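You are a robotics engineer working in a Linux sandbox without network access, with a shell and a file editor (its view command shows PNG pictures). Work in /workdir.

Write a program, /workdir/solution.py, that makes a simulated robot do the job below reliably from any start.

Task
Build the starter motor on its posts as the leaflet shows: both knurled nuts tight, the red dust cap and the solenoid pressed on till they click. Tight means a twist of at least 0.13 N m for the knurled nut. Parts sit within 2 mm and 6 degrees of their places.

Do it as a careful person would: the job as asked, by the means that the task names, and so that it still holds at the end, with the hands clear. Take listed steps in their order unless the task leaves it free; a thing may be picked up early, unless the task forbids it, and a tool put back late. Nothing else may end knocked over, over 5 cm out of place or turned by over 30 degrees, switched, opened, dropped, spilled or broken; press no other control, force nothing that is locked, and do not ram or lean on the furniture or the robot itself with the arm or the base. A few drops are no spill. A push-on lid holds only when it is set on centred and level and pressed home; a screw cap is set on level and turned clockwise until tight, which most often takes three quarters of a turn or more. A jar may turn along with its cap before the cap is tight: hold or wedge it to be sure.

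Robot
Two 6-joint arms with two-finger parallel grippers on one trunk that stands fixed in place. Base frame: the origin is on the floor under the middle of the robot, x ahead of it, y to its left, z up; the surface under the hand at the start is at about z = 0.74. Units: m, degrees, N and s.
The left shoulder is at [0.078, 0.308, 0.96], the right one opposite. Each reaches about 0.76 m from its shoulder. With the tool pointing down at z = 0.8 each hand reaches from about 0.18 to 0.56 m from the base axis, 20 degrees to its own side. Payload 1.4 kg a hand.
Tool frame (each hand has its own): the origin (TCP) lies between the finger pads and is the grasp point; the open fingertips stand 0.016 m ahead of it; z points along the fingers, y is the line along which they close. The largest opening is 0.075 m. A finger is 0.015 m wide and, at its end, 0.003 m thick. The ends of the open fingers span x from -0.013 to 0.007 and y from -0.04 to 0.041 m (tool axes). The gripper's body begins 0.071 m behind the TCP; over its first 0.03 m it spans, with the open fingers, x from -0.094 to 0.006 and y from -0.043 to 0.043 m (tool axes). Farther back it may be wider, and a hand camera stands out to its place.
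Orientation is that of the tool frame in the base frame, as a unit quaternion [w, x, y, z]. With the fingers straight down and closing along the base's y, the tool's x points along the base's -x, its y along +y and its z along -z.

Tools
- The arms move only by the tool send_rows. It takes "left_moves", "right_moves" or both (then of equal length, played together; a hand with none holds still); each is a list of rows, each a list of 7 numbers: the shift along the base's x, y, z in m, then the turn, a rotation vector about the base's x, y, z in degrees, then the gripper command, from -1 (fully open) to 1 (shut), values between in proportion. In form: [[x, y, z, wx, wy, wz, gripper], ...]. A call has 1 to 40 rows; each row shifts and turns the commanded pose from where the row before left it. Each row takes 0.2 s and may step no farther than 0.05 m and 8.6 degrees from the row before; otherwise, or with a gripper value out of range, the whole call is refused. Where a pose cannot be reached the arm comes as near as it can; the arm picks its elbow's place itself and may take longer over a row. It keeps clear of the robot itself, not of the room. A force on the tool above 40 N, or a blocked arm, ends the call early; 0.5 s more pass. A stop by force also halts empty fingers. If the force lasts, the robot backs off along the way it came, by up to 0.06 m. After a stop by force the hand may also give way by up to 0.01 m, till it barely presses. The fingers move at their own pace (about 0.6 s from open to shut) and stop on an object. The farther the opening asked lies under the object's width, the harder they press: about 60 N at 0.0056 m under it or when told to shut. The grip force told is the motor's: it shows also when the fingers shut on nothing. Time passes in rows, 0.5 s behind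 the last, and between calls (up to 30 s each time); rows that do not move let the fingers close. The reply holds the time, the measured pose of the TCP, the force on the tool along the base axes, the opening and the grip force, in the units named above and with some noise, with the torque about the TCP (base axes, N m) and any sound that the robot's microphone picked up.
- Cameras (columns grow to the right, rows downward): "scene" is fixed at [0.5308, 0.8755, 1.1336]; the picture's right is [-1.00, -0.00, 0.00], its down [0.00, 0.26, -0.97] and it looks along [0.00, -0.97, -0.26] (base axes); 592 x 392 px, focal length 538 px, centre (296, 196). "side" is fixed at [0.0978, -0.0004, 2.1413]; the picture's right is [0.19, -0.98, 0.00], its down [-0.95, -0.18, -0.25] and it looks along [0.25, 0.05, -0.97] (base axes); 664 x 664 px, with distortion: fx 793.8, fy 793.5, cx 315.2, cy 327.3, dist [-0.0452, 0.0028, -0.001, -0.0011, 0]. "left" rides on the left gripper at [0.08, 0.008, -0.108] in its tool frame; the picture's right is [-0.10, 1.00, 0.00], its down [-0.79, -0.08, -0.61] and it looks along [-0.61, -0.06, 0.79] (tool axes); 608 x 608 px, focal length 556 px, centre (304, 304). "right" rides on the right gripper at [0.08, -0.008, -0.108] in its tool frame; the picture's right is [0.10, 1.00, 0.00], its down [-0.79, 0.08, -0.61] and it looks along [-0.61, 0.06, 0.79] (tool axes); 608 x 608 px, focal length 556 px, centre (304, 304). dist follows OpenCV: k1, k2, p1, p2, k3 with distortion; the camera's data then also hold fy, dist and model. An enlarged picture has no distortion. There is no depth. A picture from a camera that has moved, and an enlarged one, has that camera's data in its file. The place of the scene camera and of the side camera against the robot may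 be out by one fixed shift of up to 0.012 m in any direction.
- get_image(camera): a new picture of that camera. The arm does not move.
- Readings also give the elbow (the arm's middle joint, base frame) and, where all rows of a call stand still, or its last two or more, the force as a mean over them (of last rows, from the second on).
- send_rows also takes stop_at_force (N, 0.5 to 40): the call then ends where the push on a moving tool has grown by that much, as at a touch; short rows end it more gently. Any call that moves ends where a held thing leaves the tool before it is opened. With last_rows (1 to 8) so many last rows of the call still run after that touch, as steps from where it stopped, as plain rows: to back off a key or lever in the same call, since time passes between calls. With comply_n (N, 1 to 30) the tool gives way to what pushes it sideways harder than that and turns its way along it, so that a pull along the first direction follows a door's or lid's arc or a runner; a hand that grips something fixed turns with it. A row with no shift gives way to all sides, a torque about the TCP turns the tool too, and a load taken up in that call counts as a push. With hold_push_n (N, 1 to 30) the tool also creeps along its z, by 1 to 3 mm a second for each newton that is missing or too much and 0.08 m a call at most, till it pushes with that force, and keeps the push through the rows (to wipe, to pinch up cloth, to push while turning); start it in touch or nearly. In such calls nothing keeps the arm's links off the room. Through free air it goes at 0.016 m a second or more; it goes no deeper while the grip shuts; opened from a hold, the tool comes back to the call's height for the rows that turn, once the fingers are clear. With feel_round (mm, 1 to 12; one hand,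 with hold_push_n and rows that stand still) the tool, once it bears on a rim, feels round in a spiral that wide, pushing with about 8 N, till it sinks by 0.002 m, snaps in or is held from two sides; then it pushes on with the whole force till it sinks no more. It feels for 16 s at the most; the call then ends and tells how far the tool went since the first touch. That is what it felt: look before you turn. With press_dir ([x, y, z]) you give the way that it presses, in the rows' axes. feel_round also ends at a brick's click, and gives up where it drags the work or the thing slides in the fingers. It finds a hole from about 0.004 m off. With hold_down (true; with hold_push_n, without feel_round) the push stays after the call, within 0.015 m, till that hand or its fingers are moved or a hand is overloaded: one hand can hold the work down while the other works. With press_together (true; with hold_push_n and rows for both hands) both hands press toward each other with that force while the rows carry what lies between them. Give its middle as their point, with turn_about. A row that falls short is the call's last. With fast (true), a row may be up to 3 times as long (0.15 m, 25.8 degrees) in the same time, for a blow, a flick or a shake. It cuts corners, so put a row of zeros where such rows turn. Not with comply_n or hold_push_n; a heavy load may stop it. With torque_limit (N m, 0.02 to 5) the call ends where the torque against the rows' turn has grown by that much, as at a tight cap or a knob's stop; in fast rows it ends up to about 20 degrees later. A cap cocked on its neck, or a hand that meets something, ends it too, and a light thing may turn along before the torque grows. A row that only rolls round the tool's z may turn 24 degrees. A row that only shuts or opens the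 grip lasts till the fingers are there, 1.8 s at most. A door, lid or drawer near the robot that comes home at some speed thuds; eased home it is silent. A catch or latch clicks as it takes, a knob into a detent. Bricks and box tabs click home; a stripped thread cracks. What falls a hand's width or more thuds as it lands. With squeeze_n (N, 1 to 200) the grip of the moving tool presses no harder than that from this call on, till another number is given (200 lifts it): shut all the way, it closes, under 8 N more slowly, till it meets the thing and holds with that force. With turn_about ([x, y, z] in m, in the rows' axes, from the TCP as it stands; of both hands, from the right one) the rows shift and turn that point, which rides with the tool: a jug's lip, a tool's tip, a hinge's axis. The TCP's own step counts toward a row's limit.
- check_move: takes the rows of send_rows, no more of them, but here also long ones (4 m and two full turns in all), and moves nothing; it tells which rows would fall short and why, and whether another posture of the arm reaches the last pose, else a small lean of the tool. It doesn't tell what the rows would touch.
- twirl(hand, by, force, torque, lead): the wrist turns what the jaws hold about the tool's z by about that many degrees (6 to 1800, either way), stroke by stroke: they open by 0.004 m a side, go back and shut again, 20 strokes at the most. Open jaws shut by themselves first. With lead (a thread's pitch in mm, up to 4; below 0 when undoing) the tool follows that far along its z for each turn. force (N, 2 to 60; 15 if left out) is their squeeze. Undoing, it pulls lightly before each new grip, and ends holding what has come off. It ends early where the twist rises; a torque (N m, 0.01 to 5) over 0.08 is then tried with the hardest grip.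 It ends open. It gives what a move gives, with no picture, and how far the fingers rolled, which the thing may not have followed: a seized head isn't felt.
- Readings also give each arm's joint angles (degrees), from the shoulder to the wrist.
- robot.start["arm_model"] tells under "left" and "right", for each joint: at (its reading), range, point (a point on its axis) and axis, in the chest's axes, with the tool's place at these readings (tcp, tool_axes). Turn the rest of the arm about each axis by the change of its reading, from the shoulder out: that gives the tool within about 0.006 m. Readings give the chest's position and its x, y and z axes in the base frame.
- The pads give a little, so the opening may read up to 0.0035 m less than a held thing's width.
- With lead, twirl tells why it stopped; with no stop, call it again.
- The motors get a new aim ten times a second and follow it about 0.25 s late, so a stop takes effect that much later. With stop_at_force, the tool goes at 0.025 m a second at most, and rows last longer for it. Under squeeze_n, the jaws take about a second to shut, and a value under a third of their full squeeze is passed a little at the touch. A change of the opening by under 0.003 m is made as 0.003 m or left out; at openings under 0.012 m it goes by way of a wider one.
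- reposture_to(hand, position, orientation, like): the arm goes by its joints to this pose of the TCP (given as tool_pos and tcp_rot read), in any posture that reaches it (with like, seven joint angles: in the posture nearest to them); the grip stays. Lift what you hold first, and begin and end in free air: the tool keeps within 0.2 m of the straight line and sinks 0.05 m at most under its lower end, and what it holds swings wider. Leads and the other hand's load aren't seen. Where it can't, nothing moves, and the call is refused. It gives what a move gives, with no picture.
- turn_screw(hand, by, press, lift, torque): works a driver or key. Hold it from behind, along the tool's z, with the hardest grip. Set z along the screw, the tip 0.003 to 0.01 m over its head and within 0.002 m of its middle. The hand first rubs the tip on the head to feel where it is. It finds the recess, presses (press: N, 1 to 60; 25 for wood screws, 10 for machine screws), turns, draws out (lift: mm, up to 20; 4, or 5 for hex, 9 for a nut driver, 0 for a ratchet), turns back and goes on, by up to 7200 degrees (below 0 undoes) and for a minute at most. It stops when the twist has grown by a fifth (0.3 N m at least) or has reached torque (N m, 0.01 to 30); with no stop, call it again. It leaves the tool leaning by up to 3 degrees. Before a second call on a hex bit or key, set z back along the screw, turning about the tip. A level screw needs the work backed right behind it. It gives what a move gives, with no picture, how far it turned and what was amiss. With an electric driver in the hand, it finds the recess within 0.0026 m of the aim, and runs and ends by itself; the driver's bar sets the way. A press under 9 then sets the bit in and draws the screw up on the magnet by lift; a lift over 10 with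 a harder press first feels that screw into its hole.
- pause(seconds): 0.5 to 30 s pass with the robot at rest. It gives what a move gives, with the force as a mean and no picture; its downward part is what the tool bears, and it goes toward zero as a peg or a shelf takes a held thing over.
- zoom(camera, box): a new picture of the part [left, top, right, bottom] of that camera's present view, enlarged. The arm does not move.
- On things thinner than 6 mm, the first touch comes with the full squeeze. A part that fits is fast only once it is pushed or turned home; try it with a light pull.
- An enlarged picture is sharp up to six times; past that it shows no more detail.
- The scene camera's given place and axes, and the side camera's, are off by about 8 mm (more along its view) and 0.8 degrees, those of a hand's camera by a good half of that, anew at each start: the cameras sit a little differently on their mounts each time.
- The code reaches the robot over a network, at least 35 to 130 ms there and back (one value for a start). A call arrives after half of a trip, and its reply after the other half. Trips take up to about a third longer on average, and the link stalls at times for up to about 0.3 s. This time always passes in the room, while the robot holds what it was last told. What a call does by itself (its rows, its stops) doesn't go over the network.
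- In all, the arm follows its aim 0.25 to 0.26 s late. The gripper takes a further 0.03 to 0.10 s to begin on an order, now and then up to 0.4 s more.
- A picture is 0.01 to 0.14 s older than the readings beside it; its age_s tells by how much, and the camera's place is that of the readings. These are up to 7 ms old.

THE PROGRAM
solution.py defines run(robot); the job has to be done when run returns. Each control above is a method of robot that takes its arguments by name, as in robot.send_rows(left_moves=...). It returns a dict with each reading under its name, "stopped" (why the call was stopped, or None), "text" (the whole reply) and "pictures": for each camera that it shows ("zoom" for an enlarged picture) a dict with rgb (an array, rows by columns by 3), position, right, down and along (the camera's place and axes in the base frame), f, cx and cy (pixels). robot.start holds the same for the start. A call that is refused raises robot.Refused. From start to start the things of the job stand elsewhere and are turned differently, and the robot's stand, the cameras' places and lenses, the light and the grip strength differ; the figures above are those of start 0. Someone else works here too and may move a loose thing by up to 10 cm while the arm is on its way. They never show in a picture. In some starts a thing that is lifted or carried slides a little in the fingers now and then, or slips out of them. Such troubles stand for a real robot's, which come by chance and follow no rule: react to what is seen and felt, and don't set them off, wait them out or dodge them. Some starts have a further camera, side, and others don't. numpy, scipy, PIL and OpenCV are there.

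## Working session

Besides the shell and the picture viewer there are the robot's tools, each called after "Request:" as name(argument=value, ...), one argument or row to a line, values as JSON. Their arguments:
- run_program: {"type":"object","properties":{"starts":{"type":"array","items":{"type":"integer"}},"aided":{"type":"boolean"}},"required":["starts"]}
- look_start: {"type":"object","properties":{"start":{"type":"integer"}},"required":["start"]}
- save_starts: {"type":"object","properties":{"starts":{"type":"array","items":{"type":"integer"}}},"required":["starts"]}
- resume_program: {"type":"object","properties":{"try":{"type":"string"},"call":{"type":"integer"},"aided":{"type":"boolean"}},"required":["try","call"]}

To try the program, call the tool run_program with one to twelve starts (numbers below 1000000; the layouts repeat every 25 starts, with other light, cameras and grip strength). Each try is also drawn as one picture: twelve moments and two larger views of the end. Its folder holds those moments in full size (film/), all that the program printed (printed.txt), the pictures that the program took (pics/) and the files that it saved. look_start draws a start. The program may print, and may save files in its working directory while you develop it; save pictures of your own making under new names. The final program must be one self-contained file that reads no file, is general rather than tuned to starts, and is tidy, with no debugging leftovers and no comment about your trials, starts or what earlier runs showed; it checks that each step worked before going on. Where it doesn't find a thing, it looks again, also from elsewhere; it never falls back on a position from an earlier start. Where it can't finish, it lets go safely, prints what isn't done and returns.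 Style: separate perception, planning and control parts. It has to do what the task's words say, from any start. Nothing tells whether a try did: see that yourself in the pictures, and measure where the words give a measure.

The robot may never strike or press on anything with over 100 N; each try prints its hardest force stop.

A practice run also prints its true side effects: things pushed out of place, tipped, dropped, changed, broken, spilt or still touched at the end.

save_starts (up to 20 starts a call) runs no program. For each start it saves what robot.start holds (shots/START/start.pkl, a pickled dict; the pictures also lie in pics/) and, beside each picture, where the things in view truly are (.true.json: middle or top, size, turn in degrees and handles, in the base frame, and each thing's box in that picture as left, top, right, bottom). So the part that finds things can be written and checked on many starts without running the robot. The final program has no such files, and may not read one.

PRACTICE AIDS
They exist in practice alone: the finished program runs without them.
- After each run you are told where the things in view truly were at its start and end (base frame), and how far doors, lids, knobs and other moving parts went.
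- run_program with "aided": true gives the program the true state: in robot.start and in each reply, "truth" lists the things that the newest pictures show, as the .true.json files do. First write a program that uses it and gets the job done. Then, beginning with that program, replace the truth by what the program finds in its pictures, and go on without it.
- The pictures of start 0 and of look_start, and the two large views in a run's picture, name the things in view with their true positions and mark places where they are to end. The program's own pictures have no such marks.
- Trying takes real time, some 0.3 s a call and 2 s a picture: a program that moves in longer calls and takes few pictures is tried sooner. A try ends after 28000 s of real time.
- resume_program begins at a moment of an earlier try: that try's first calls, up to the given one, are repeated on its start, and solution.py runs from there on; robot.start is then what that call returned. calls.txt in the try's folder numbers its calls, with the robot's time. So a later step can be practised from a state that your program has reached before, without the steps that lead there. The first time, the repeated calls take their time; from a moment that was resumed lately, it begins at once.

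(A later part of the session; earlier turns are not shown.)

```bash
cd /workdir && cat src/g_world.py src/h_grasps.py
```

```text
from b_kinematics import *
from d_parts import *

ROOMY = 14 * MM
LOOSELY_SEATED = (PINION, FORK, CARRIER, PLANET, ARMATURE, PLUNGER, SPRING)
MOUNT = Shape([box(20, 130, -420, 420, 780, 838, "black")]
              + [Tube(65, 838, 1010, "black", at=(60, k * 300)) for k in (-1, 1)])


class Thing:
    """A part, where it was last seen."""

    def __init__(self, kind, T, score=1.0):
        self.kind, self.T, self.score = kind, T, score

    @property
    def body(self):
        return self.kind.shape, self.T

    @property
    def middle(self):
        return apply(self.T, self.kind.shape.middle)


class World:
    """What is known of the work place, in the base frame."""

    def __init__(self, bench):
        self.bench, self.board = bench, bench[:2, 3].copy()
        self.loose, self.built, self.fixtures = [], [], []
        self._shape = [], HOUSING

    @property
    def board_top(self):
        return self.bench[2, 3]

    def on_board(self, points, beyond=0.0):
        return (np.abs((points[..., :2] - self.board) @ self.bench[:2, :2]) < BOARD_HALF + beyond).all(-1)

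    def ground(self, points, beyond=0.0):
        return self.board_top - BOARD_THICKNESS * ~self.on_board(points, beyond)

    def slide_board(self, bench):
        """Moves the board, with all that stands on it, so that the bench comes to a new pose."""
        change = bench @ inv(self.bench)
        for thing in self.loose:
            if self.on_board(thing.middle):
                thing.T = change @ thing.T
        self.fixtures = [(shape, change @ T if self.on_board(T[:3, 3]) else T) for shape, T in self.fixtures]
        self.bench, self.board = bench, apply(change, [*self.board, self.board_top])[:2]

    def motor(self, without=None):
        return [(HOUSING, self.bench)] + [(thing.kind.shape, self.bench @ thing.T) for thing in self.built if thing is not without]

    def built_part(self, kind):
        return next(thing for thing in self.built if thing.kind is kind)

    def drift(self, step, height):
        """How far the base of a step has taken the step's axis sideways, at a height (mm)."""
        if step.base is None:
            return np.zeros(3)
        ideal = seat_pose(next(s for s in STEPS if s.kind is step.base))
        point = np.r_[step.seat[:2], height] * MM
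        return self.bench[:3, :3] @ (apply(self.built_part(step.base).T @ inv(ideal), point) - point) * [1, 1, 0]

    def seat(self, step):
        return shifted(self.bench @ seat_pose(step), self.drift(step, step.seat[2]) * step.gates[-1].on_base)

    def motor_shape(self, without=None):
        """The housing and what is built on it, less the parts that sit loosely, as one shape in the bench frame."""
        firm = [thing for thing in self.built if thing.kind not in LOOSELY_SEATED and thing is not without]
        key = [thing.T.tobytes() for thing in firm]
        if self._shape[0] != key:
            solids = [solid.placed(upright(thing.T, thing.kind.shape.middle)) for thing in firm for solid in thing.kind.shape.solids]
            self._shape = key, Shape(HOUSING.solids + solids, slot=SLOT)
        return self._shape[1]

    def bodies(self, without=None):
        return self.motor(without) + [thing.body for thing in self.loose if thing is not without] + self.fixtures


def box_distance(*sides):
    outside = np.sqrt(sum(np.maximum(side, 0) ** 2 for side in sides))
    return outside + np.minimum(functools.reduce(np.maximum, sides), 0)


def gripper_distance(points, shut, opened):
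    """Distance of points (tool frame) from the gripper, with all that its fingers sweep between two openings."""
    x, y, z = points[..., 0] / MM, np.abs(points[..., 1]) / MM, points[..., 2] / MM
    front, back, thick = (np.interp(z, FINGER_SECTIONS[::-1, 0], FINGER_SECTIONS[::-1, k]) for k in (1, 2, 3))
    finger = box_distance(np.maximum(x - front, 0.75 * (back - x)),
                          np.maximum(shut / MM / 2 - y, y - opened / MM / 2 - thick), np.abs(z + 27.5) - 43.5)
    body = box_distance(np.abs(x + 44) - 51, y - 46, np.abs(z + 82.5) - 17.5)
    motor = box_distance(np.hypot(x + 44, y) - 31, np.abs(z + 150) - 55)
    camera = np.minimum(box_distance(np.hypot(x - 87, z + 122) - 17, y - 22),
                        box_distance(np.abs(x - 30) - 50, y - 12, np.abs(z + 125) - 7))
    sway = 0.028 * np.clip(5 - z, 0, 150)
    return (np.minimum(np.minimum(finger, body), np.minimum(motor, camera)) - sway) * MM


def finger_rims():
    """Points along the edges of the end of a finger, its pad at y = 0."""
    z = np.array([16, 13.5, 11, 8, 5.5, 1, -4, -9, -14.5, -25, -36, -51.5, -71])
    front, back, thick = (np.interp(z, FINGER_SECTIONS[::-1, 0], FINGER_SECTIONS[::-1, k]) for k in (1, 2, 3))
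    return np.vstack([np.c_[x, y, z] for x in (front, back) for y in (0 * z, thick)] + [[0, 0, 16], [0, 2.7, 16]]) * MM


FINGER_RIMS = finger_rims()
BODY_CORNERS = np.array([(x, k * y, z) for k in (-1, 0, 1) for x, y, z in (
    (7, 46, -65), (-95, 46, -65), (-95, 46, -100), (89, 22, -105), (104, 22, -120), (85, 22, -139), (-44, 31, -200),
    (-75, 0, -200), (-13, 0, -200))]) * MM


def gripper_points(widths):
    """Corners and edges of the gripper at several openings, (n, m, 3)."""
    finger = FINGER_RIMS + np.multiply.outer(widths / 2, EY)[:, None]
    return np.concatenate([finger, finger * [1, -1, 1], np.broadcast_to(BODY_CORNERS, (len(widths), *BODY_CORNERS.shape))], 1)


def transformed(poses, points):
    return points @ poses[:, :3, :3].transpose(0, 2, 1) + poses[:, None, :3, 3]


def localized(poses, points):
    return (points - poses[:, None, :3, 3]) @ poses[:, :3, :3]


def ground_clearance(world, tools, opened):
    points = transformed(tools, gripper_points(np.broadcast_to(opened, len(tools))))
    return (points[..., 2] - world.ground(points, 4 * MM)).min(1)


class Obstacles:
    """Bodies, each a (shape, pose), that a hand has to keep clear of."""

    def __init__(self, bodies):
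        self.bodies = bodies
        self.middles = np.array([apply(T, shape.middle) for shape, T in bodies])
        self.sizes = np.array([shape.radius for shape, _ in bodies])
        self.points = np.vstack([apply(T, shape.patches()[0]) for shape, T in bodies])
        self.radii = np.concatenate([shape.patches()[1] for shape, _ in bodies])
        self.owners = np.repeat(np.arange(len(bodies)), [len(shape.patches()[1]) for shape, _ in bodies])

    def clearance(self, tools, shut, opened, load=None, enough=ROOMY):
        """For each tool pose the least distance from the bodies, up to enough. load: shape and pose of what is held."""
        shut, opened = (np.broadcast_to(w, len(tools)) for w in (shut, opened))

        def distance(points, rows=slice(None)):
            local = localized(tools[rows], points)
            d = gripper_distance(local, shut[rows, None], opened[rows, None])
            return d if load is None else np.minimum(d, load[0].hull_distance(apply(inv(load[1]), local)))

        near = np.flatnonzero((distance(self.middles) < self.sizes + enough).any(0)[self.owners])
        rough = distance(self.points[near, 0])
        least = rough.min(1, initial=enough)
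        rows, columns = np.nonzero((rough - self.radii[near] < least[:, None]) & (least[:, None] > -MM))
        fine = distance(self.points[near[columns]], rows).min(1)
        np.minimum.at(least, rows, fine)
        close = (fine < 4 * MM) & (least[rows] > -MM)
        rows, owners = rows[close], self.owners[near[columns[close]]]
        for owner in set(owners.tolist()):
            (shape, T), some = self.bodies[owner], np.unique(rows[owners == owner])
            rims = transformed(inv(T) @ tools[some], gripper_points(opened[some]))
            least[some] = np.minimum(least[some], shape.distance(rims.reshape(-1, 3)).reshape(len(some), -1).min(1))
        return least


# The robot keeps these balls (x, y, z, radius in the tool frame) away from its trunk and its other arm.
HAND_BALLS = np.array([(x, k * y, z, r) for k in (-1, 1) for x, y, z, r in (
    (-62, 43, -73, 55), (-7, 37, -62, 51), (3, 27, 16, 36), (95, 10, -130, 27), (-45, 0, -150, 48))]) * MM


def trunk_gap(tools):
    x, y, z = transformed(tools, HAND_BALLS[:, :3]).T
    return (box_distance(x - 0.139, np.abs(y) - 0.42, z - 0.87).T - HAND_BALLS[:, 3]).min(1)


def arm_balls(hand, q):
    """Centres and radii of balls that cover an arm."""
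    tool, joints, _ = arm_chain(hand, q)
    links = np.vstack([np.linspace(joints[1], joints[2], 4), np.linspace(joints[2], joints[3], 5)[1:], joints[4]])
    return np.vstack([links, apply(tool, HAND_BALLS[:, :3])]), np.r_[np.full(len(links), 0.062), HAND_BALLS[:, 3]]


def ball_gap(a, b):
    return (np.linalg.norm(a[0][:, None] - b[0], axis=2) - a[1][:, None] - b[1]).min()
from g_world import *

SPIN_STEP = 15
TYPICAL_SQUEEZE_COST = 0.3


def leaning_tool(azimuth, tilt):
    """Tool axes with the fingers leaning from straight down toward a heading, closing level."""
    z = heading(azimuth) * math.sin(math.radians(tilt)) - EZ * math.cos(math.radians(tilt))
    y = heading(azimuth + 90)
    return np.column_stack([cross(y, z), y, z])


def pad_contact(tool, hold):
    """Length (mm) and middle height of the line along which the pads touch a hold, allowing for a small miss."""
    heights = np.arange(hold.z0 + 0.25, hold.z1, 0.5)
    lengths = []
    for miss in (-1.5, 1.5, 0):
        x, _, z = (apply(inv(tool), np.c_[0 * heights + hold.at[0] + miss, 0 * heights, heights] * MM) / MM).T
        front, back = (np.interp(z, FINGER_SECTIONS[::-1, 0], FINGER_SECTIONS[::-1, k]) for k in (1, 2))
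        touching = (np.abs(z) < 16) & (x < front) & (x > np.maximum(back, -12))
        lengths.append(0.5 * touching.sum())
    return min(lengths), heights[touching].mean() if touching.any() else 0.0


def aims_on(kind, hold):
    """Tilts of the tool, points of its pads (mm from their middle, and from their tips) and heights to put those at."""
    span = hold.z1 - hold.z0
    heights = np.arange(hold.z0 - 4, hold.z1 + 6, 1.5) if span < 15 else np.linspace(hold.z0 + 4, hold.z1 - 4, 6)
    yield from itertools.product(range(-130, 141, 10), [(0, 5)] + [(0, 13)] * (span > 11), heights)
    if kind is PLANET:
        yield from itertools.product(range(-45, -9, 5), [(-4.8, 0)], [hold.z1 - 2.5])


def grips_on(kind, hold):
    """Tool poses at a hold, before any turn about the part's axis, with cost, height of the contact, tilt, and
    whether only the corners of the fingers hold."""
    least = min(1.2 if kind is PLANET else 3.5 if kind.grams > 12 else 2.5, hold.z1 - hold.z0 - 0.8)
    for tilt, (aside, depth), h in aims_on(kind, hold):
        R = leaning_tool(0, tilt)
        tool = pose(R, (np.r_[hold.at, h] - R @ [aside, 0, 16 - depth]) * MM)
        length, height = pad_contact(tool, hold)
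        if length >= least:
            cost = (1 + kind.grams / 140) * (2 / length - 0.08) + 0.15 * (depth < 10)
            yield tool, cost + 0.4 * bool(hold.at[1] and not hold.turns), height * MM, tilt, depth == 0


class Grips:
    """Ways to hold a kind of part: tool poses in its frame. Those of one group differ only by its symmetry."""

    def __init__(self, rows):
        self.tools, self.group, self.cost, self.width, self.contact, self.tilt, self.shallow = map(np.array, zip(*rows))
        self.groups = self.group.max() + 1


def spins(turns):
    return np.array([pose(turn(EZ, a)) for a in turns.tolist()])


@functools.lru_cache(None)
def grips_of(kind):
    rows, group, itself = [], 0, Obstacles([(kind.shape, np.eye(4))])
    flip = pose(turn(EX, 180), EZ * kind.height)
    for hold in kind.holds:
        turns, width = np.array(hold.turns or range(0, 360, SPIN_STEP)), hold.width * MM
        turned, classes = spins(turns), turns % kind.period if kind.period else 0 * turns
        for tool, cost, height, *style in grips_on(kind, hold):
            tools = turned @ tool
            free = itself.clearance(tools if kind.period else tools[:1], width + 2 * MM, width + 4 * MM, enough=MM) > 0.3 * MM
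            for same in set(np.where(free, classes, -1).tolist()) - {-1}:
                members = tools[free & (classes == same)]
                rows += [(T, group, cost, width, height, *style) for T in members]
                rows += [(flip @ T, group, cost, width, kind.height - height, *style) for T in members if kind.flips]
                group += 1
    return Grips(rows)


class Load(Thing):
    """A part in a hand: its pose in the tool frame, and the grip that it was taken with."""

    def __init__(self, kind, T, grips, index):
        super().__init__(kind, T)
        self.width, self.style = grips.width[index], (grips.contact[index], grips.tilt[index], grips.shallow[index])

    def grips(self):
        """The grip as it is now, in all the turns that the part's symmetry allows."""
        tools = spins(np.arange(0, 360, self.kind.period or SPIN_STEP)) @ inv(self.T)
        if self.kind.flips:
            tools = np.concatenate([tools, pose(turn(EX, 180), EZ * self.kind.height) @ tools])
        return Grips([(T, 0, 0.0, self.width, *self.style) for T in tools])


def raised(tools, by):
    tools = np.array(tools)
    tools[..., :3, 3] += by
    return tools


def raised_along(tool, shifts):
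    return raised(np.tile(tool, (len(shifts), 1, 1)), shifts)


def reach_cost(hand, tools):
    """How awkward tool poses are for an arm; infinite where it can't take them."""
    q, margin = solve_joints(hand, tools)
    cost = 2.0 / np.maximum(margin, 1) + 0.3 * (np.abs(q[:, 4] - 90) / 60) ** 2 + 0.1 * (q[:, 5] / 100) ** 2
    cost += (np.maximum(55 - q[:, 2], 0) / 16) ** 2
    room = trunk_gap(tools)
    return np.where((margin > 4.5) & (room > 3 * MM), cost + 0.5 * (room < 18 * MM), np.inf)


# How the hand comes to a part or leaves it: the grip used, how far above the pose the part is let go, the opening,
# the straight way of the open hand into free air, and that of the hand with the part once it has lifted it free.
Access = namedtuple("Access", "cost index lift opening way carry")


class Site:
    """A pose of a part, and what each grip costs there. The costs are guesses until they have been checked."""

    def __init__(self, world, thing, T, step=None, grips=None):
        self.world, self.thing, self.T, self.step = world, thing, T, step
        self.grips = grips or grips_of(thing.kind)
        self.others = Obstacles(world.bodies(without=thing) + [(MOUNT, np.eye(4))])
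        self.all = Obstacles(self.others.bodies + [(thing.kind.shape, T)])
        self.lifts = np.unique(np.linspace(0, step.slide if step else 0, 8).round()) * MM
        if thing.kind is PLANET and step:
            self.lifts = self.lifts[-1:]
        self.tools = T @ self.grips.tools
        self.checked = {}
        self.costs = {hand: self.guess(hand) for hand in HANDS}

    def guess(self, hand):
        tools, kind = self.tools, self.thing.kind
        cost = np.full(len(tools), np.inf)
        least, most = self.step.tilts if self.step else ANY_TILT
        rows = np.flatnonzero((np.abs(tools[:, 2, 1]) < 0.55) & (tools[:, 2, 2] < 0.2)
                              & (self.grips.tilt >= least) & (self.grips.tilt <= most))
        if self.step and kind is PLANET:
            rows = rows[self.grips.shallow[rows]]
        elif kind is PLANET:
            rows = rows[~self.grips.shallow[rows] | self.can_touch_down(tools[rows])]
        cost[rows] = reach_cost(hand, tools[rows]) * (1 + self.grips.shallow[rows])
        rows = np.flatnonzero(np.isfinite(cost))
        cost[rows] += 0.5 * reach_cost(hand, raised(tools[rows], EZ * self.headroom()))
        above_ground = ground_clearance(self.world, tools[rows], self.grips.width[rows] + 10 * MM)
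        cost[rows] += np.where(above_ground > 1.4 * MM, 2 * MM / np.maximum(above_ground, MM) - 0.05, np.inf)
        lever = np.abs(self.grips.contact - kind.height / 2) * math.hypot(*self.T[:2, 2])
        return cost + 1.5 * np.abs(tools[:, 2, 1]) + lever * kind.grams * 0.12 + TYPICAL_SQUEEZE_COST

    def can_touch_down(self, tools):
        """Whether the fingertips can be set on the ground round a part that lies flat, with nothing else touching."""
        world, middle = self.world, apply(self.T, self.thing.kind.shape.middle)
        level = world.ground(middle)
        if abs(self.T[2, 2]) < 0.99 or middle[2] - level > 8 * MM or not len(tools):
            return np.zeros(len(tools), bool)
        points = transformed(tools, gripper_points(np.full(len(tools), 30 * MM)))
        sink = points[..., 2].min(1) - level
        heights = points[..., 2] - sink[:, None]
        free = (heights > world.ground(points, 7 * MM) - 0.1 * MM) & ((heights > level + MM) | (world.ground(points, -3 * MM) >= level))
        return free.all(1) & (self.others.clearance(raised(tools, -np.outer(sink, EZ)), 16 * MM, 30 * MM, enough=3 * MM) > 2 * MM)

    def headroom(self):
        """How far the part has to rise to come free."""
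        if self.step is None:
            return 10 * MM if self.thing.kind.stands or self.T[2, 2] < 0.9 else 40 * MM
        return (self.step.gates[0][0] - self.step.seat[2] + 12) * MM

    def best_of_groups(self, hand):
        best = np.full(self.grips.groups, np.inf)
        np.minimum.at(best, self.grips.group, self.costs[hand])
        return best

    def check(self, hand, group):
        """The best access with a grip of a group, or None where checking it has made it dearer."""
        rows = np.flatnonzero((self.grips.group == group) & np.isfinite(self.costs[hand]))
        rows = rows[np.argsort(self.costs[hand][rows])]
        if (hand, rows[0]) in self.checked:
            return self.checked[hand, rows[0]]
        rows = np.array([k for k in rows[:8] if (hand, k) not in self.checked])
        widths = self.grips.width[rows]
        least = 0.7 * MM if self.step else 2.5 * MM
        margins = (2.0, 4.0) if self.step else (5.0, 9.0)
        best = {}
        for lift, margin in itertools.product(self.lifts[::-1], margins):
            live = np.array([(lift, margin) == (self.lifts[-1], margins[0]) or k in best for k in rows])
            openings = np.minimum(widths[live] + 2 * margin * MM, FULL_OPENING)
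            room = self.others.clearance(raised(self.tools[rows[live]], EZ * lift), widths[live], openings, enough=8 * MM)
            for k, opening, space in zip(rows[live], openings, room):
                cost = least / max(space, 1e-4) * 1.5 + 1.2 * lift / max(self.lifts[-1], 15 * MM) + 0.1 * (margin == margins[0])
                if space > least and (k not in best or cost < best[k][0]):
                    best[k] = cost, lift, opening
        for k in rows:
            ways = self.ways_out(hand, k, *best[k][1:]) if k in best else None
            self.costs[hand][k] += np.inf if ways is None else best[k][0] - TYPICAL_SQUEEZE_COST
            self.checked[hand, k] = None if ways is None else Access(self.costs[hand][k], k, *best[k][1:], *ways)
        return None

    def ways_out(self, hand, index, lift, opening):
        """The ways into free air of the open hand and of the hand with the part, or None."""
        tool, width, shape = self.tools[index], self.grips.width[index], self.thing.kind.shape
        way = way_out(hand, raised(tool, EZ * lift), opening, self.all)
        rising = raised_along(tool, np.outer(np.linspace(lift, self.headroom(), 6)[1:], EZ))
        if way is None or self.others.clearance(rising, width, width, enough=2 * MM).min() < 0.8 * MM:
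            return None
        carry = way_out(hand, rising[-1], width, self.others, (shape, inv(self.grips.tools[index])))
        return None if carry is None else (way, carry)


def way_out(hand, tool, opening, obstacles, load=None):
    """The shortest straight way that takes a hand into free air: up, back along its fingers, or aslant."""
    closing, back = tool[:3, 1], -tool[:3, 2]
    lengths = np.array([4, 10, 18, 28, 40, 55, 70, 85, 100, 120, 140, 160]) * MM
    aside = unit(cross(closing, EZ))
    for direction in [unit(EZ - closing[2] * closing), back, unit(back + EZ)] + [unit(EZ + k * aside) for k in (1, -1)]:
        tools = raised_along(tool, np.outer(lengths, direction))
        room = obstacles.clearance(tools, opening, opening, load)
        good = np.minimum.accumulate(room) > (2.5 if load else 0.7) * MM
        good &= np.minimum.accumulate(solve_joints(hand, tools)[1]) > 3
        good &= (np.minimum.accumulate(room[::-1])[::-1] > 11 * MM) & (lengths > 25 * MM)
        if good.any():
            return direction * lengths[good.argmax()]
    return None


class InHand:
    """The start of a route for a part that a hand holds already."""

    def __init__(self, hand, load):
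        self.hand, self.thing, self.grips = hand, load, load.grips()

    def best_of_groups(self, hand):
        return np.array([0.0 if hand == self.hand else np.inf])

    def check(self, hand, group):
        return True


Transfer = namedtuple("Transfer", "cost hand source target take give")


def transfer_costs(source, target):
    style = np.zeros(source.grips.groups)
    style[source.grips.group] = source.grips.cost
    return np.array([style + source.best_of_groups(hand) + target.best_of_groups(hand) for hand in HANDS])


def best_transfer(source, target, at_most=np.inf):
    """The cheapest way to carry a part from one site to another in one grip."""
    while True:
        costs = transfer_costs(source, target)
        side, group = np.unravel_index(costs.argmin(), costs.shape)
        if not costs[side, group] < at_most:
            return None
        give = target.check(HANDS[side], group)
        take = give and source.check(HANDS[side], group)
        if take:
            return Transfer(costs[side, group], HANDS[side], source, target, take, give)
```

```bash
cd /workdir && cat src/i_routes.py src/k_sight.py
```

```text
from h_grasps import *

REGRIP_COST = 2.5
PATH_MARGIN, ARM_MARGIN = 22 * MM, 22 * MM
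STROKE_STEP, NUT_OPENING, NUT_GRIP_LOW, NUT_HEADROOM = 5, 30 * MM, 164 * MM, 35 * MM


def resting_pose(kind, spot, attitude, azimuth):
    """A part standing on a spot, or lying there on its side."""
    R = turn(EZ, azimuth) @ (np.eye(3) if attitude == "standing" else turn(EY, kind.lying_tilt))
    T = pose(R, spot - R @ kind.shape.middle)
    return shifted(T, EZ * (spot[2] - apply(T, kind.shape.skin)[:, 2].min()))


def staging_spots(world, thing):
    """Free spots on the board to set a part down on: one near each shoulder and one between them."""
    cells = np.stack(np.meshgrid(np.arange(-0.15, 0.15, 0.015), np.arange(-0.27, 0.28, 0.015)), -1).reshape(-1, 2)
    spots = np.c_[world.board + cells @ world.bench[:2, :2].T, np.full(len(cells), world.board_top)]
    size = thing.kind.shape.radius
    spots = spots[world.on_board(spots, -size - 8 * MM)]
    room = np.full(len(spots), 0.09)
    for shape, T in world.bodies(without=thing):
        centres = apply(T, shape.patches()[0][:, 0])
        room = np.minimum(room, np.linalg.norm(spots[:, None, :2] - centres[:, :2], axis=2).min(1) - size - 6 * MM)
    spots, room = spots[room > 10 * MM], room[room > 10 * MM]
    reaches = [np.linalg.norm(spots[:, :2] - SHOULDER[:2] * [1, SIDE[hand]], axis=1) for hand in HANDS]
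    wants = [np.abs(reaches[0] - 0.3), np.abs(reaches[1] - 0.3), np.maximum(*reaches)]
    return [spots[k] for k in {int(np.argmin(want - 1.5 * room)) for want in wants if len(spots)}]


def staging_poses(world, thing, lying):
    kind, poses = thing.kind, []
    for spot in staging_spots(world, thing):
        if kind.stands:
            poses += [resting_pose(kind, spot, "standing", a) for a in range(0, kind.period or 1, 30)]
        if kind.lying_tilt and lying:
            poses += [resting_pose(kind, spot, "lying", a) for a in range(0, 360, 45)]
    return poses


def best_route(routes):
    """The first transfer of the cheapest of some routes, each a list of pairs of sites, and that route's cost."""
    settled = {}

    def cost(route):
        return sum(REGRIP_COST + (guesses[leg] if leg not in settled else settled[leg].cost if settled[leg] else np.inf)
                   for leg in route)

    guesses = {leg: transfer_costs(*leg).min() for leg in {leg for route in routes for leg in route}}
    while routes:
        route = min(routes, key=cost)
        open_legs = [leg for leg in route if leg not in settled]
        if not np.isfinite(cost(route)):
            break
        if not open_legs:
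            return settled[route[0]], cost(route)
        settled[open_legs[-1]] = best_transfer(*open_legs[-1])
    return None, np.inf


def next_transfer(world, here, step, direct=True):
    """The next move of a part toward its seat, straight there or to a spot where it can be gripped better, and the
    cost of the whole route."""
    thing, held = here.thing, isinstance(here, InHand)
    there = Site(world, thing, world.seat(step), step)
    routes = [[(here, Site(world, thing, there.T, step, here.grips) if held else there)]] * direct
    transfer, cost = best_route(routes)
    if cost < (5 if held else 3) * REGRIP_COST:
        return transfer, cost
    stages = [Site(world, thing, T) for T in staging_poses(world, thing, held or here.T[2, 2] < 0.6 or not thing.kind.stands)]
    standing = [site for site in stages if site.T[2, 2] > 0.9]
    for stage in stages:
        first = here, Site(world, thing, stage.T, grips=here.grips) if held else stage
        routes.append([first, (stage, there)])
        routes += [[first, (stage, second), (second, there)] for second in standing if stage not in standing]
    return best_route(routes)


def joint_steps(hand, a, b, reach, degrees):
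    """Joint angles from a (left out) to b, in steps that move the tool by no more than reach and degrees."""
    count = 1
    while True:
        joints = np.linspace(a, b, count + 1)
        tools = [arm_chain(hand, q)[0] for q in joints]
        worst = max(max(d / reach, angle / degrees) for d, angle in map(gap, tools, tools[1:]))
        if worst <= 1:
            return joints[1:], tools[1:]
        count = max(count + 1, int(count * worst))


class Traveller:
    """An arm as the path planner sees it: its opening, what it holds, and the balls that cover the other arm."""

    def __init__(self, world, hand, width, load, other):
        self.world, self.hand, self.width, self.load, self.other = world, hand, width, load, other
        self.obstacles = Obstacles(world.bodies() + [(MOUNT, np.eye(4))])

    def room(self, tools):
        room = np.minimum(self.obstacles.clearance(tools, self.width, self.width, self.load, PATH_MARGIN),
                          ground_clearance(self.world, tools, self.width))
        room = np.minimum(room, trunk_gap(tools) + 10 * MM)
        if self.load:
            points = transformed(tools @ self.load[1], self.load[0].skin[::15])
            room = np.minimum(room, (points[..., 2] - self.world.ground(points, 10 * MM)).min(1))
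        return room

    def arm_gap(self, q):
        balls = arm_balls(self.hand, q)
        if self.load:
            middle = apply(arm_chain(self.hand, q)[0] @ self.load[1], self.load[0].middle)
            balls = np.vstack([balls[0], middle]), np.r_[balls[1], self.load[0].radius]
        return ball_gap(balls, self.other)

    def margin_of(self, corners):
        """The share of the wanted distance that a path keeps; less is wanted toward ends that are tight themselves."""
        steps = [joint_steps(self.hand, a, b, 0.018, 6) for a, b in zip(corners, corners[1:])]
        joints = np.vstack([corners[:1]] + [joints for joints, _ in steps])
        tools = np.array([arm_chain(self.hand, corners[0])[0]] + [tool for _, tools in steps for tool in tools])
        way = np.r_[0, np.cumsum(np.linalg.norm(np.diff(tools[:, :3, 3], axis=0), axis=1))]

        def kept(values, margin):
            eased = np.minimum(values[0] + 0.15 * way, values[-1] + 0.15 * (way[-1] - way)) - 3 * MM
            return np.where(values < eased, values / margin, 1).min()

        share = kept(self.room(tools), PATH_MARGIN)
        return min(share, kept(np.array([self.arm_gap(q) for q in joints]), ARM_MARGIN)) if share > 0.3 else share

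    def lifted(self, q, by):
        """The joints with the hand higher up: straight up where the arm reaches, else swung up from the shoulder."""
        above, margin = solve_joints(self.hand, raised(arm_chain(self.hand, q)[0], EZ * by))
        return above[0] if margin[0] > 4 else np.maximum(q - np.eye(6)[1] * by / (7 * MM), JOINT_LOW + 4)

    def path(self, start, goal):
        """Corners of a clear path in the joints, without the start, and the pace for it; None if none is found."""
        heights = (0, 0.04, 0.08, 0.13, 0.19, 0.26)
        options = []
        for up, down, swing in itertools.product(heights, heights, (0, 15, 35)):
            corners = [start] + [self.lifted(start, up)] * (up > 0) + [self.lifted(goal, down)] * (down > 0) + [goal]
            if swing:
                k = 1 + (up > 0)
                middle = (corners[k - 1] + corners[k]) / 2 + np.array([0, -1, 0.4, 0, 0, 0]) * swing
                corners.insert(k, np.clip(middle, JOINT_LOW + 4, JOINT_HIGH - 4))
            options.append(np.array(corners))
        options.sort(key=lambda corners: np.abs(np.diff(corners, axis=0) * [1, 1.3, 1, 0.7, 0.7, 0.7]).max(1).sum())
        best, most = None, 0.35
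        for corners in options:
            share = self.margin_of(corners)
            if share > 0.99:
                return corners[1:], 1.0
            if share > most + 0.05:
                best, most = (corners[1:], 0.5), share
        return best


def stroke_options(obstacles, axis, hand, tilt):
    """Tool poses all round a nut's axis, counterclockwise and twice over, and their costs for a hand."""
    R = leaning_tool(0, tilt)
    tool = pose(R, -R @ [-1.5, 0, 12] * MM)
    tool = raised(tool, EZ * (NUT_GRIP_LOW - apply(tool, gripper_points(np.array([18 * MM]))[0])[:, 2].min()))
    tools = raised(spins(np.arange(0, 720, STROKE_STEP)) @ tool, axis)
    costs = reach_cost(hand, tools)
    usable = costs < 2.5
    usable[usable] = obstacles.clearance(tools[usable], 18 * MM, NUT_OPENING, enough=3 * MM) > 1.5 * MM
    usable[1:] &= np.abs(np.diff(solve_joints(hand, tools)[0], axis=0)).max(1) < 4 * STROKE_STEP
    return tools, np.where(usable, costs, np.inf)


def best_stroke(world, axis, nut):
    """The hand and the clockwise tool poses of the best stroke round a nut's axis, and the pose to come in at."""
    options, obstacles = [], Obstacles(world.bodies(without=nut))
    for hand, tilt in itertools.product(HANDS, (0, 10, 20, 30, 40)):
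        tools, costs = stroke_options(obstacles, axis, hand, tilt)
        headroom = np.minimum(solve_joints(hand, raised(tools, EZ * NUT_HEADROOM))[1], 15)
        for first in np.flatnonzero(np.isfinite(costs[:len(costs) // 2])):
            count = np.r_[np.isfinite(costs[first:first + 220 // STROKE_STEP + 1]), False].argmin()
            rows = np.arange(first, first + count)[::-1]
            if count * STROKE_STEP > 40 and headroom[rows].max() > 5:
                options.append((count * STROKE_STEP - 1.2 * tilt - 30 * costs[rows].mean(), hand, tools[rows], headroom[rows].argmax()))
    return max(options, key=lambda option: option[0])[1:] if options else None


def looking_tools(mount, distances):
    """Tool poses that put the origin in the free part of the hand camera's picture, and the lines of sight."""
    sight = mount[:3, :3] @ unit([0, -0.22, 1])
    tools, lines = [], []
    for elevation, azimuth in itertools.product((20, 30, 40, 50, 60, 70, 80), range(-180, 180, 15)):
        line = heading(azimuth) * math.cos(math.radians(elevation)) - EZ * math.sin(math.radians(elevation))
        R = frame_from(line, -heading(azimuth)) @ frame_from(sight, EX).T
        for roll, distance in itertools.product(range(-100, 101, 20), distances):
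            rolled = turn(line, roll) @ R
            tools.append(pose(rolled, -line * distance - rolled @ mount[:3, 3]))
            lines.append(line * distance)
    return np.array(tools), np.array(lines)


def best_viewpoint(traveller, choices, points, occluders, preference, start):
    """Joints from which a hand's camera sees some points well. preference gives a cost to each line of sight."""
    tools, lines = choices
    target = points.mean(0)
    tools = raised(tools, target)
    joints = solve_joints(traveller.hand, tools)[0]
    costs = reach_cost(traveller.hand, tools) + preference(lines) + np.abs(joints - start).max(1) / 250
    best, best_cost = None, np.inf
    order = np.argsort(costs)[:np.isfinite(costs).sum()]
    for batch in np.array_split(order, len(order) // 40 + 1):
        if not len(batch) or costs[batch[0]] > best_cost:
            break
        for k in batch[traveller.room(tools[batch]) >= PATH_MARGIN]:
            if costs[k] < best_cost and traveller.arm_gap(joints[k]) > ARM_MARGIN + 10 * MM:
                cost = costs[k] + 3 * hidden(target - lines[k], points, occluders).mean()
                if cost < best_cost:
                    best, best_cost = joints[k], cost
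    return best
from j_arms import *


def other(hand):
    return HANDS[1 - HANDS.index(hand)]


class Sight:
    """Takes pictures with the hands' cameras and measures in them."""

    def __init__(self, robot, rig, calibration, world):
        self.robot, self.rig, self.calibration, self.world = robot, rig, calibration, world
        self.lenses = {hand: view_of(robot.start["pictures"][hand]) for hand in HANDS}

    def would_show(self, hand, tool, width, thing):
        """The share of a loose part that a hand's camera would see from a pose."""
        lens = self.lenses[hand]
        view = View(lens.rgb, lens.f, lens.centre, tool @ self.calibration.mount(hand))
        points = apply(thing.T, thing.kind.shape.skin[::len(thing.kind.shape.skin) // 60 + 1])
        occluders = self.world.bodies(without=thing) + gripper_bodies(tool, width)
        return (view.shows(view.project(points), 25) & ~hidden(view.eye, points, occluders)).mean()

    def picture(self, hand, around=None, radius=0.0):
        """A view from a hand's camera, enlarged to a radius round a point where that gains much."""
        camera = self.calibration.camera(self.rig.arms[hand].posture)
        lens, picture = self.lenses[hand], None
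        if around is not None:
            whole = View(lens.rgb, lens.f, lens.centre, camera)
            half = max(radius / whole.pixel_size(around), lens.size.min() / 8)
            if half < 0.36 * lens.size.min():
                middle = np.clip(whole.project(around), half, lens.size - half)
                picture = self.robot.zoom(camera=hand, box=np.r_[middle - half, middle + half].tolist())["pictures"]["zoom"]
        if picture is None:
            picture = self.robot.get_image(camera=hand)["pictures"][hand]
        view = view_of(picture, self.calibration.camera(self.rig.arms[hand].posture))
        view.posture = self.rig.arms[hand].posture
        view.doubt_point = view.eye + view.camera[:3, 2] * 0.15 if around is None else around
        view.doubt = self.calibration.doubt(view.posture, view.doubt_point)
        view.hands = self.hands(hand)
        return view

    def hands(self, hand):
        """The hands as far as they can hide things from the camera of one of them."""
        return [body for side in HANDS for body in self.rig.bodies(side)[:3]] + [(CAMERA_BODY, self.rig.tool(other(hand)))]

    def loads(self):
        return [body for hand in HANDS for body in self.rig.bodies(hand)[3:]]

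    def learn_fingers(self, hand, picture):
        camera = self.calibration.mount(hand)
        spread = math.sqrt(self.calibration.covariance.diagonal()[13 * HANDS.index(hand) + 7:][:3].max())
        fit = fit_fingers(view_of(picture, camera), self.rig.arms[hand].width, 1 + 2.5 * spread)
        return fit.score > 0.7 and self.calibration.learn_mount(hand, camera, fit)

    def search_housing(self, view, reach):
        """Finds the housing in a view though it may be far from where it is expected."""
        bench, occluders, starts = self.calibration.bench(), [], []
        middle = apply(bench, HOUSING.middle)
        for roll, scale in itertools.product((-5, -2.5, 0, 2.5, 5), (0.9, 0.95, 1, 1.05, 1.1)):
            T = shifted(turned_about(bench, turn(middle - view.eye, roll), middle), (middle - view.eye) * (scale - 1))
            merit, shift = slide_search(HOUSING, T, view, reach, occluders, grain=1.5, most=200)
            starts.append((merit, swung(T, view, shift, apply(T, HOUSING.middle))))
        starts.sort(key=lambda start: -start[0])
        fit = max((fit_pose(HOUSING, T, [view], stiffness(30, 6), occluders, slack=5) for _, T in starts[:3]),
                  key=lambda fit: fit.score)
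        return fit_pose(HOUSING, fit.T, [view], stiffness(30, 6), occluders, slack=1, most=1200)

    def learn_housing(self, view, reach):
        """Calibrates with a view of the bare housing. Tells whether it showed the housing well."""
        doubt, view.doubt = view.doubt, np.zeros((6, 6))
        fit = self.search_housing(view, reach)
        view.doubt = doubt
        note("housing", hand=view.posture.hand, fit=fit)
        return fit.score > 0.55 and fit.count > 250 and self.calibration.learn_bench(view.posture, view, fit)

    def anchor(self, view, without=None):
        """Corrects a view's pose, and with it its hand's, by where it shows the motor. Tells whether it could."""
        world, shape, arm = self.world, self.world.motor_shape(without), self.rig.arms[view.posture.hand]
        doubt, view.doubt = view.doubt, np.zeros((6, 6))
        pivot = apply(inv(world.bench), view.doubt_point)
        occluders = self.loads() + [thing.body for thing in world.loose] + world.fixtures
        occluders += [(thing.kind.shape, world.bench @ thing.T) for thing in world.built
                      if thing.kind in LOOSELY_SEATED or thing is without]
        expected = inv(arm.fix) @ world.bench
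        _, shift = slide_search(shape, expected, view, 5, occluders, grain=0.5, most=400)
        start = swung(expected, view, shift, view.doubt_point)
        fit = fit_pose(shape, start, [view], np.linalg.inv(4 * doubt), occluders, 1.5, pivot, world.bench, most=1200)
        view.anchored = fit.score > 0.52 and fit.count > 80
        view.doubt = fit.covariance(view.doubt_point) if view.anchored else doubt
        if view.anchored:
            arm.fix = world.bench @ inv(fit.T)
        view.camera, view.hands = arm.fix @ view.camera, self.hands(view.posture.hand)
        view.anchor_score = fit.score
        return view.anchored

    def follow_motor(self, view):
        """Looks for the motor farther afield, in case the board has slid. Tells whether it was found."""
        world, shape, starts = self.world, self.world.motor_shape(), []
        for yaw in range(-12, 13, 3):
            T = world.bench @ pose(turn(EZ, yaw))
            merit, shift = slide_search(shape, T, view, 45, self.loads(), grain=1.0, most=300)
            starts.append((merit, slid(T, view, shift, view.doubt_point, level=True)))
        starts.sort(key=lambda start: -start[0])
        fit = max((fit_pose(shape, T, [view], stiffness((10, 10, 0.1), (0.05, 0.05, 4)), self.loads(), 4) for _, T in starts[:3]),
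                  key=lambda fit: fit.score)
        note("motor", [view], [(shape, fit.seen_at)], fit=fit, moved=motion_between(world.bench, fit.T, world.bench[:3, 3]))
        found = fit.score > max(0.5, view.anchor_score + 0.15) and fit.count > 150
        if found:
            world.slide_board(pose(turn(EZ, yaw_of(fit.T[:3, 0])), [*fit.T[:2, 3], world.board_top]))
        return found

    def motor_views(self, hands, point, without=None):
        """Views of a point of the motor, placed by the motor itself, less a part whose place is in doubt."""
        views = [self.picture(hand, point, 0.07) for hand in hands]
        if not any([self.anchor(view, without) for view in views]) and any(self.follow_motor(view) for view in views[::-1]):
            for view in views:
                self.anchor(view, without)
        return views

    def measure_load(self, hand, views, steady):
        """Measures how a part lies in the hand. Unless it has been steady since the last look, it may have slid far."""
        load, tool = self.rig.arms[hand].load, self.rig.tool(hand)
        shape, expected, pads = load.kind.shape, tool @ load.T, apply(tool, EZ * 10 * MM)
        occluders = self.world.motor()
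        prior = stiffness((2, 0.7, 2), (1.5, 4, 2.5), tool[:3, :3])

        def fit(start):
            return fit_pose(shape, start, views, prior, occluders, 2.0, apply(inv(start), pads), most=900)

        def merit(found):
            distance, angle = gap(found.T, expected)
            return found.score - 0.004 * angle - 4 * distance

        best = fit(expected)
        if not steady or best.score < load.score - 0.1:
            shifts = np.array([(x, 0, z) for x in range(-12, 13, 2) for z in range(-10, 19, 2)]) @ tool[:3, :3].T * MM
            poses = poses_near(expected, pads, shifts, [turn(tool[:3, 1], a) for a in range(-24, 25, 4)])
            for start in likeliest_poses(shape, poses, views, occluders, 1.2):
                if gap(start, best.T)[0] > 2 * MM or gap(start, best.T)[1] > 3:
                    best = max(best, fit(start), key=lambda found: merit(found) + 0.03 * (found is best))
        return best

    def measure_seated(self, kind, seat, views):
        """Measures a part that should be on its seat but may have stuck above it, have tipped or have turned."""
        occluders = self.loads() + self.world.motor()
        middle = apply(seat, kind.shape.middle)

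        def fit(start):
            return fit_pose(kind.shape, start, views, stiffness((1, 1, 2), (2.5, 2.5, 8)), occluders, 1.5)

        def merit(found):
            return found.score * min(found.count / 60, 1) - 8 * gap(found.T, seat)[0] - 0.003 * angle_between(found.T[:3, 2], EZ)

        starts = [shifted(seat, EZ * up * MM) for up in (0, 3, 6, 10)]
        starts += [seat @ pose(turn(EZ, a)) for a in range(-45, 61, 15) if a and kind in (CARRIER, BRUSH_PLATE)]
        best = max(map(fit, starts), key=merit)
        if best.score < 0.62 or gap(best.T, seat)[0] > 1.5 * MM:
            shifts = np.array(list(itertools.product(range(-6, 7, 2), range(-6, 7, 2), range(0, 15, 2)))) * MM
            turns = [np.eye(3)] + [turn(heading(a), tilt) for tilt in (7, 14) for a in range(0, 360, 45)]
            poses = poses_near(shifted(seat, EZ * 4 * MM), middle + EZ * 4 * MM, shifts - EZ * 4 * MM, turns)
            best = max(best, *map(fit, likeliest_poses(kind.shape, poses, views, occluders, 1.2)), key=merit)
        return best

    def measure_nut(self, nut, views):
        """Measures how high a nut is on its stud. It may have gone down since it was last seen."""
        T, occluders = self.world.bench @ nut.T, self.world.motor(without=nut)
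        return max((fit_pose(NUT.shape, shifted(T, -EZ * down * MM), views, stiffness((0.3, 0.3, 2), 1), occluders, 1.0)
                    for down in (0, 1.5, 3, 4.5, 6)), key=lambda fit: fit.score)

    def measure_built(self, thing, views):
        """Measures anew a part of the motor that has play, where the views show it."""
        occluders = self.loads() + self.world.motor(without=thing)
        prior = stiffness(0.3, (0.3, 0.3, 4) if thing.kind is CARRIER else (1.5, 1.5, 4))
        fit = fit_pose(thing.kind.shape, self.world.bench @ thing.T, views, prior, occluders, 1.2, EZ * 10 * MM, most=900)
        if fit.score > 0.45 and fit.count > 40:
            thing.T = inv(self.world.bench) @ fit.T
        return fit

    def measure_thing(self, thing, view, reach):
        """Measures a loose part that may be off by reach (mm), as it lies on the ground."""
        shape = thing.kind.shape
        occluders = self.loads() + self.world.bodies(without=thing)
        _, shift = slide_search(shape, thing.T, view, reach, occluders, grain=0.5, most=300)
        start = swung(thing.T, view, shift, thing.middle)
        prior = stiffness((4, 4, 0.7), (3, 3, 6))
        return fit_pose(shape, start, [view], prior, occluders, 2.5, expected=thing.T, most=900)
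```

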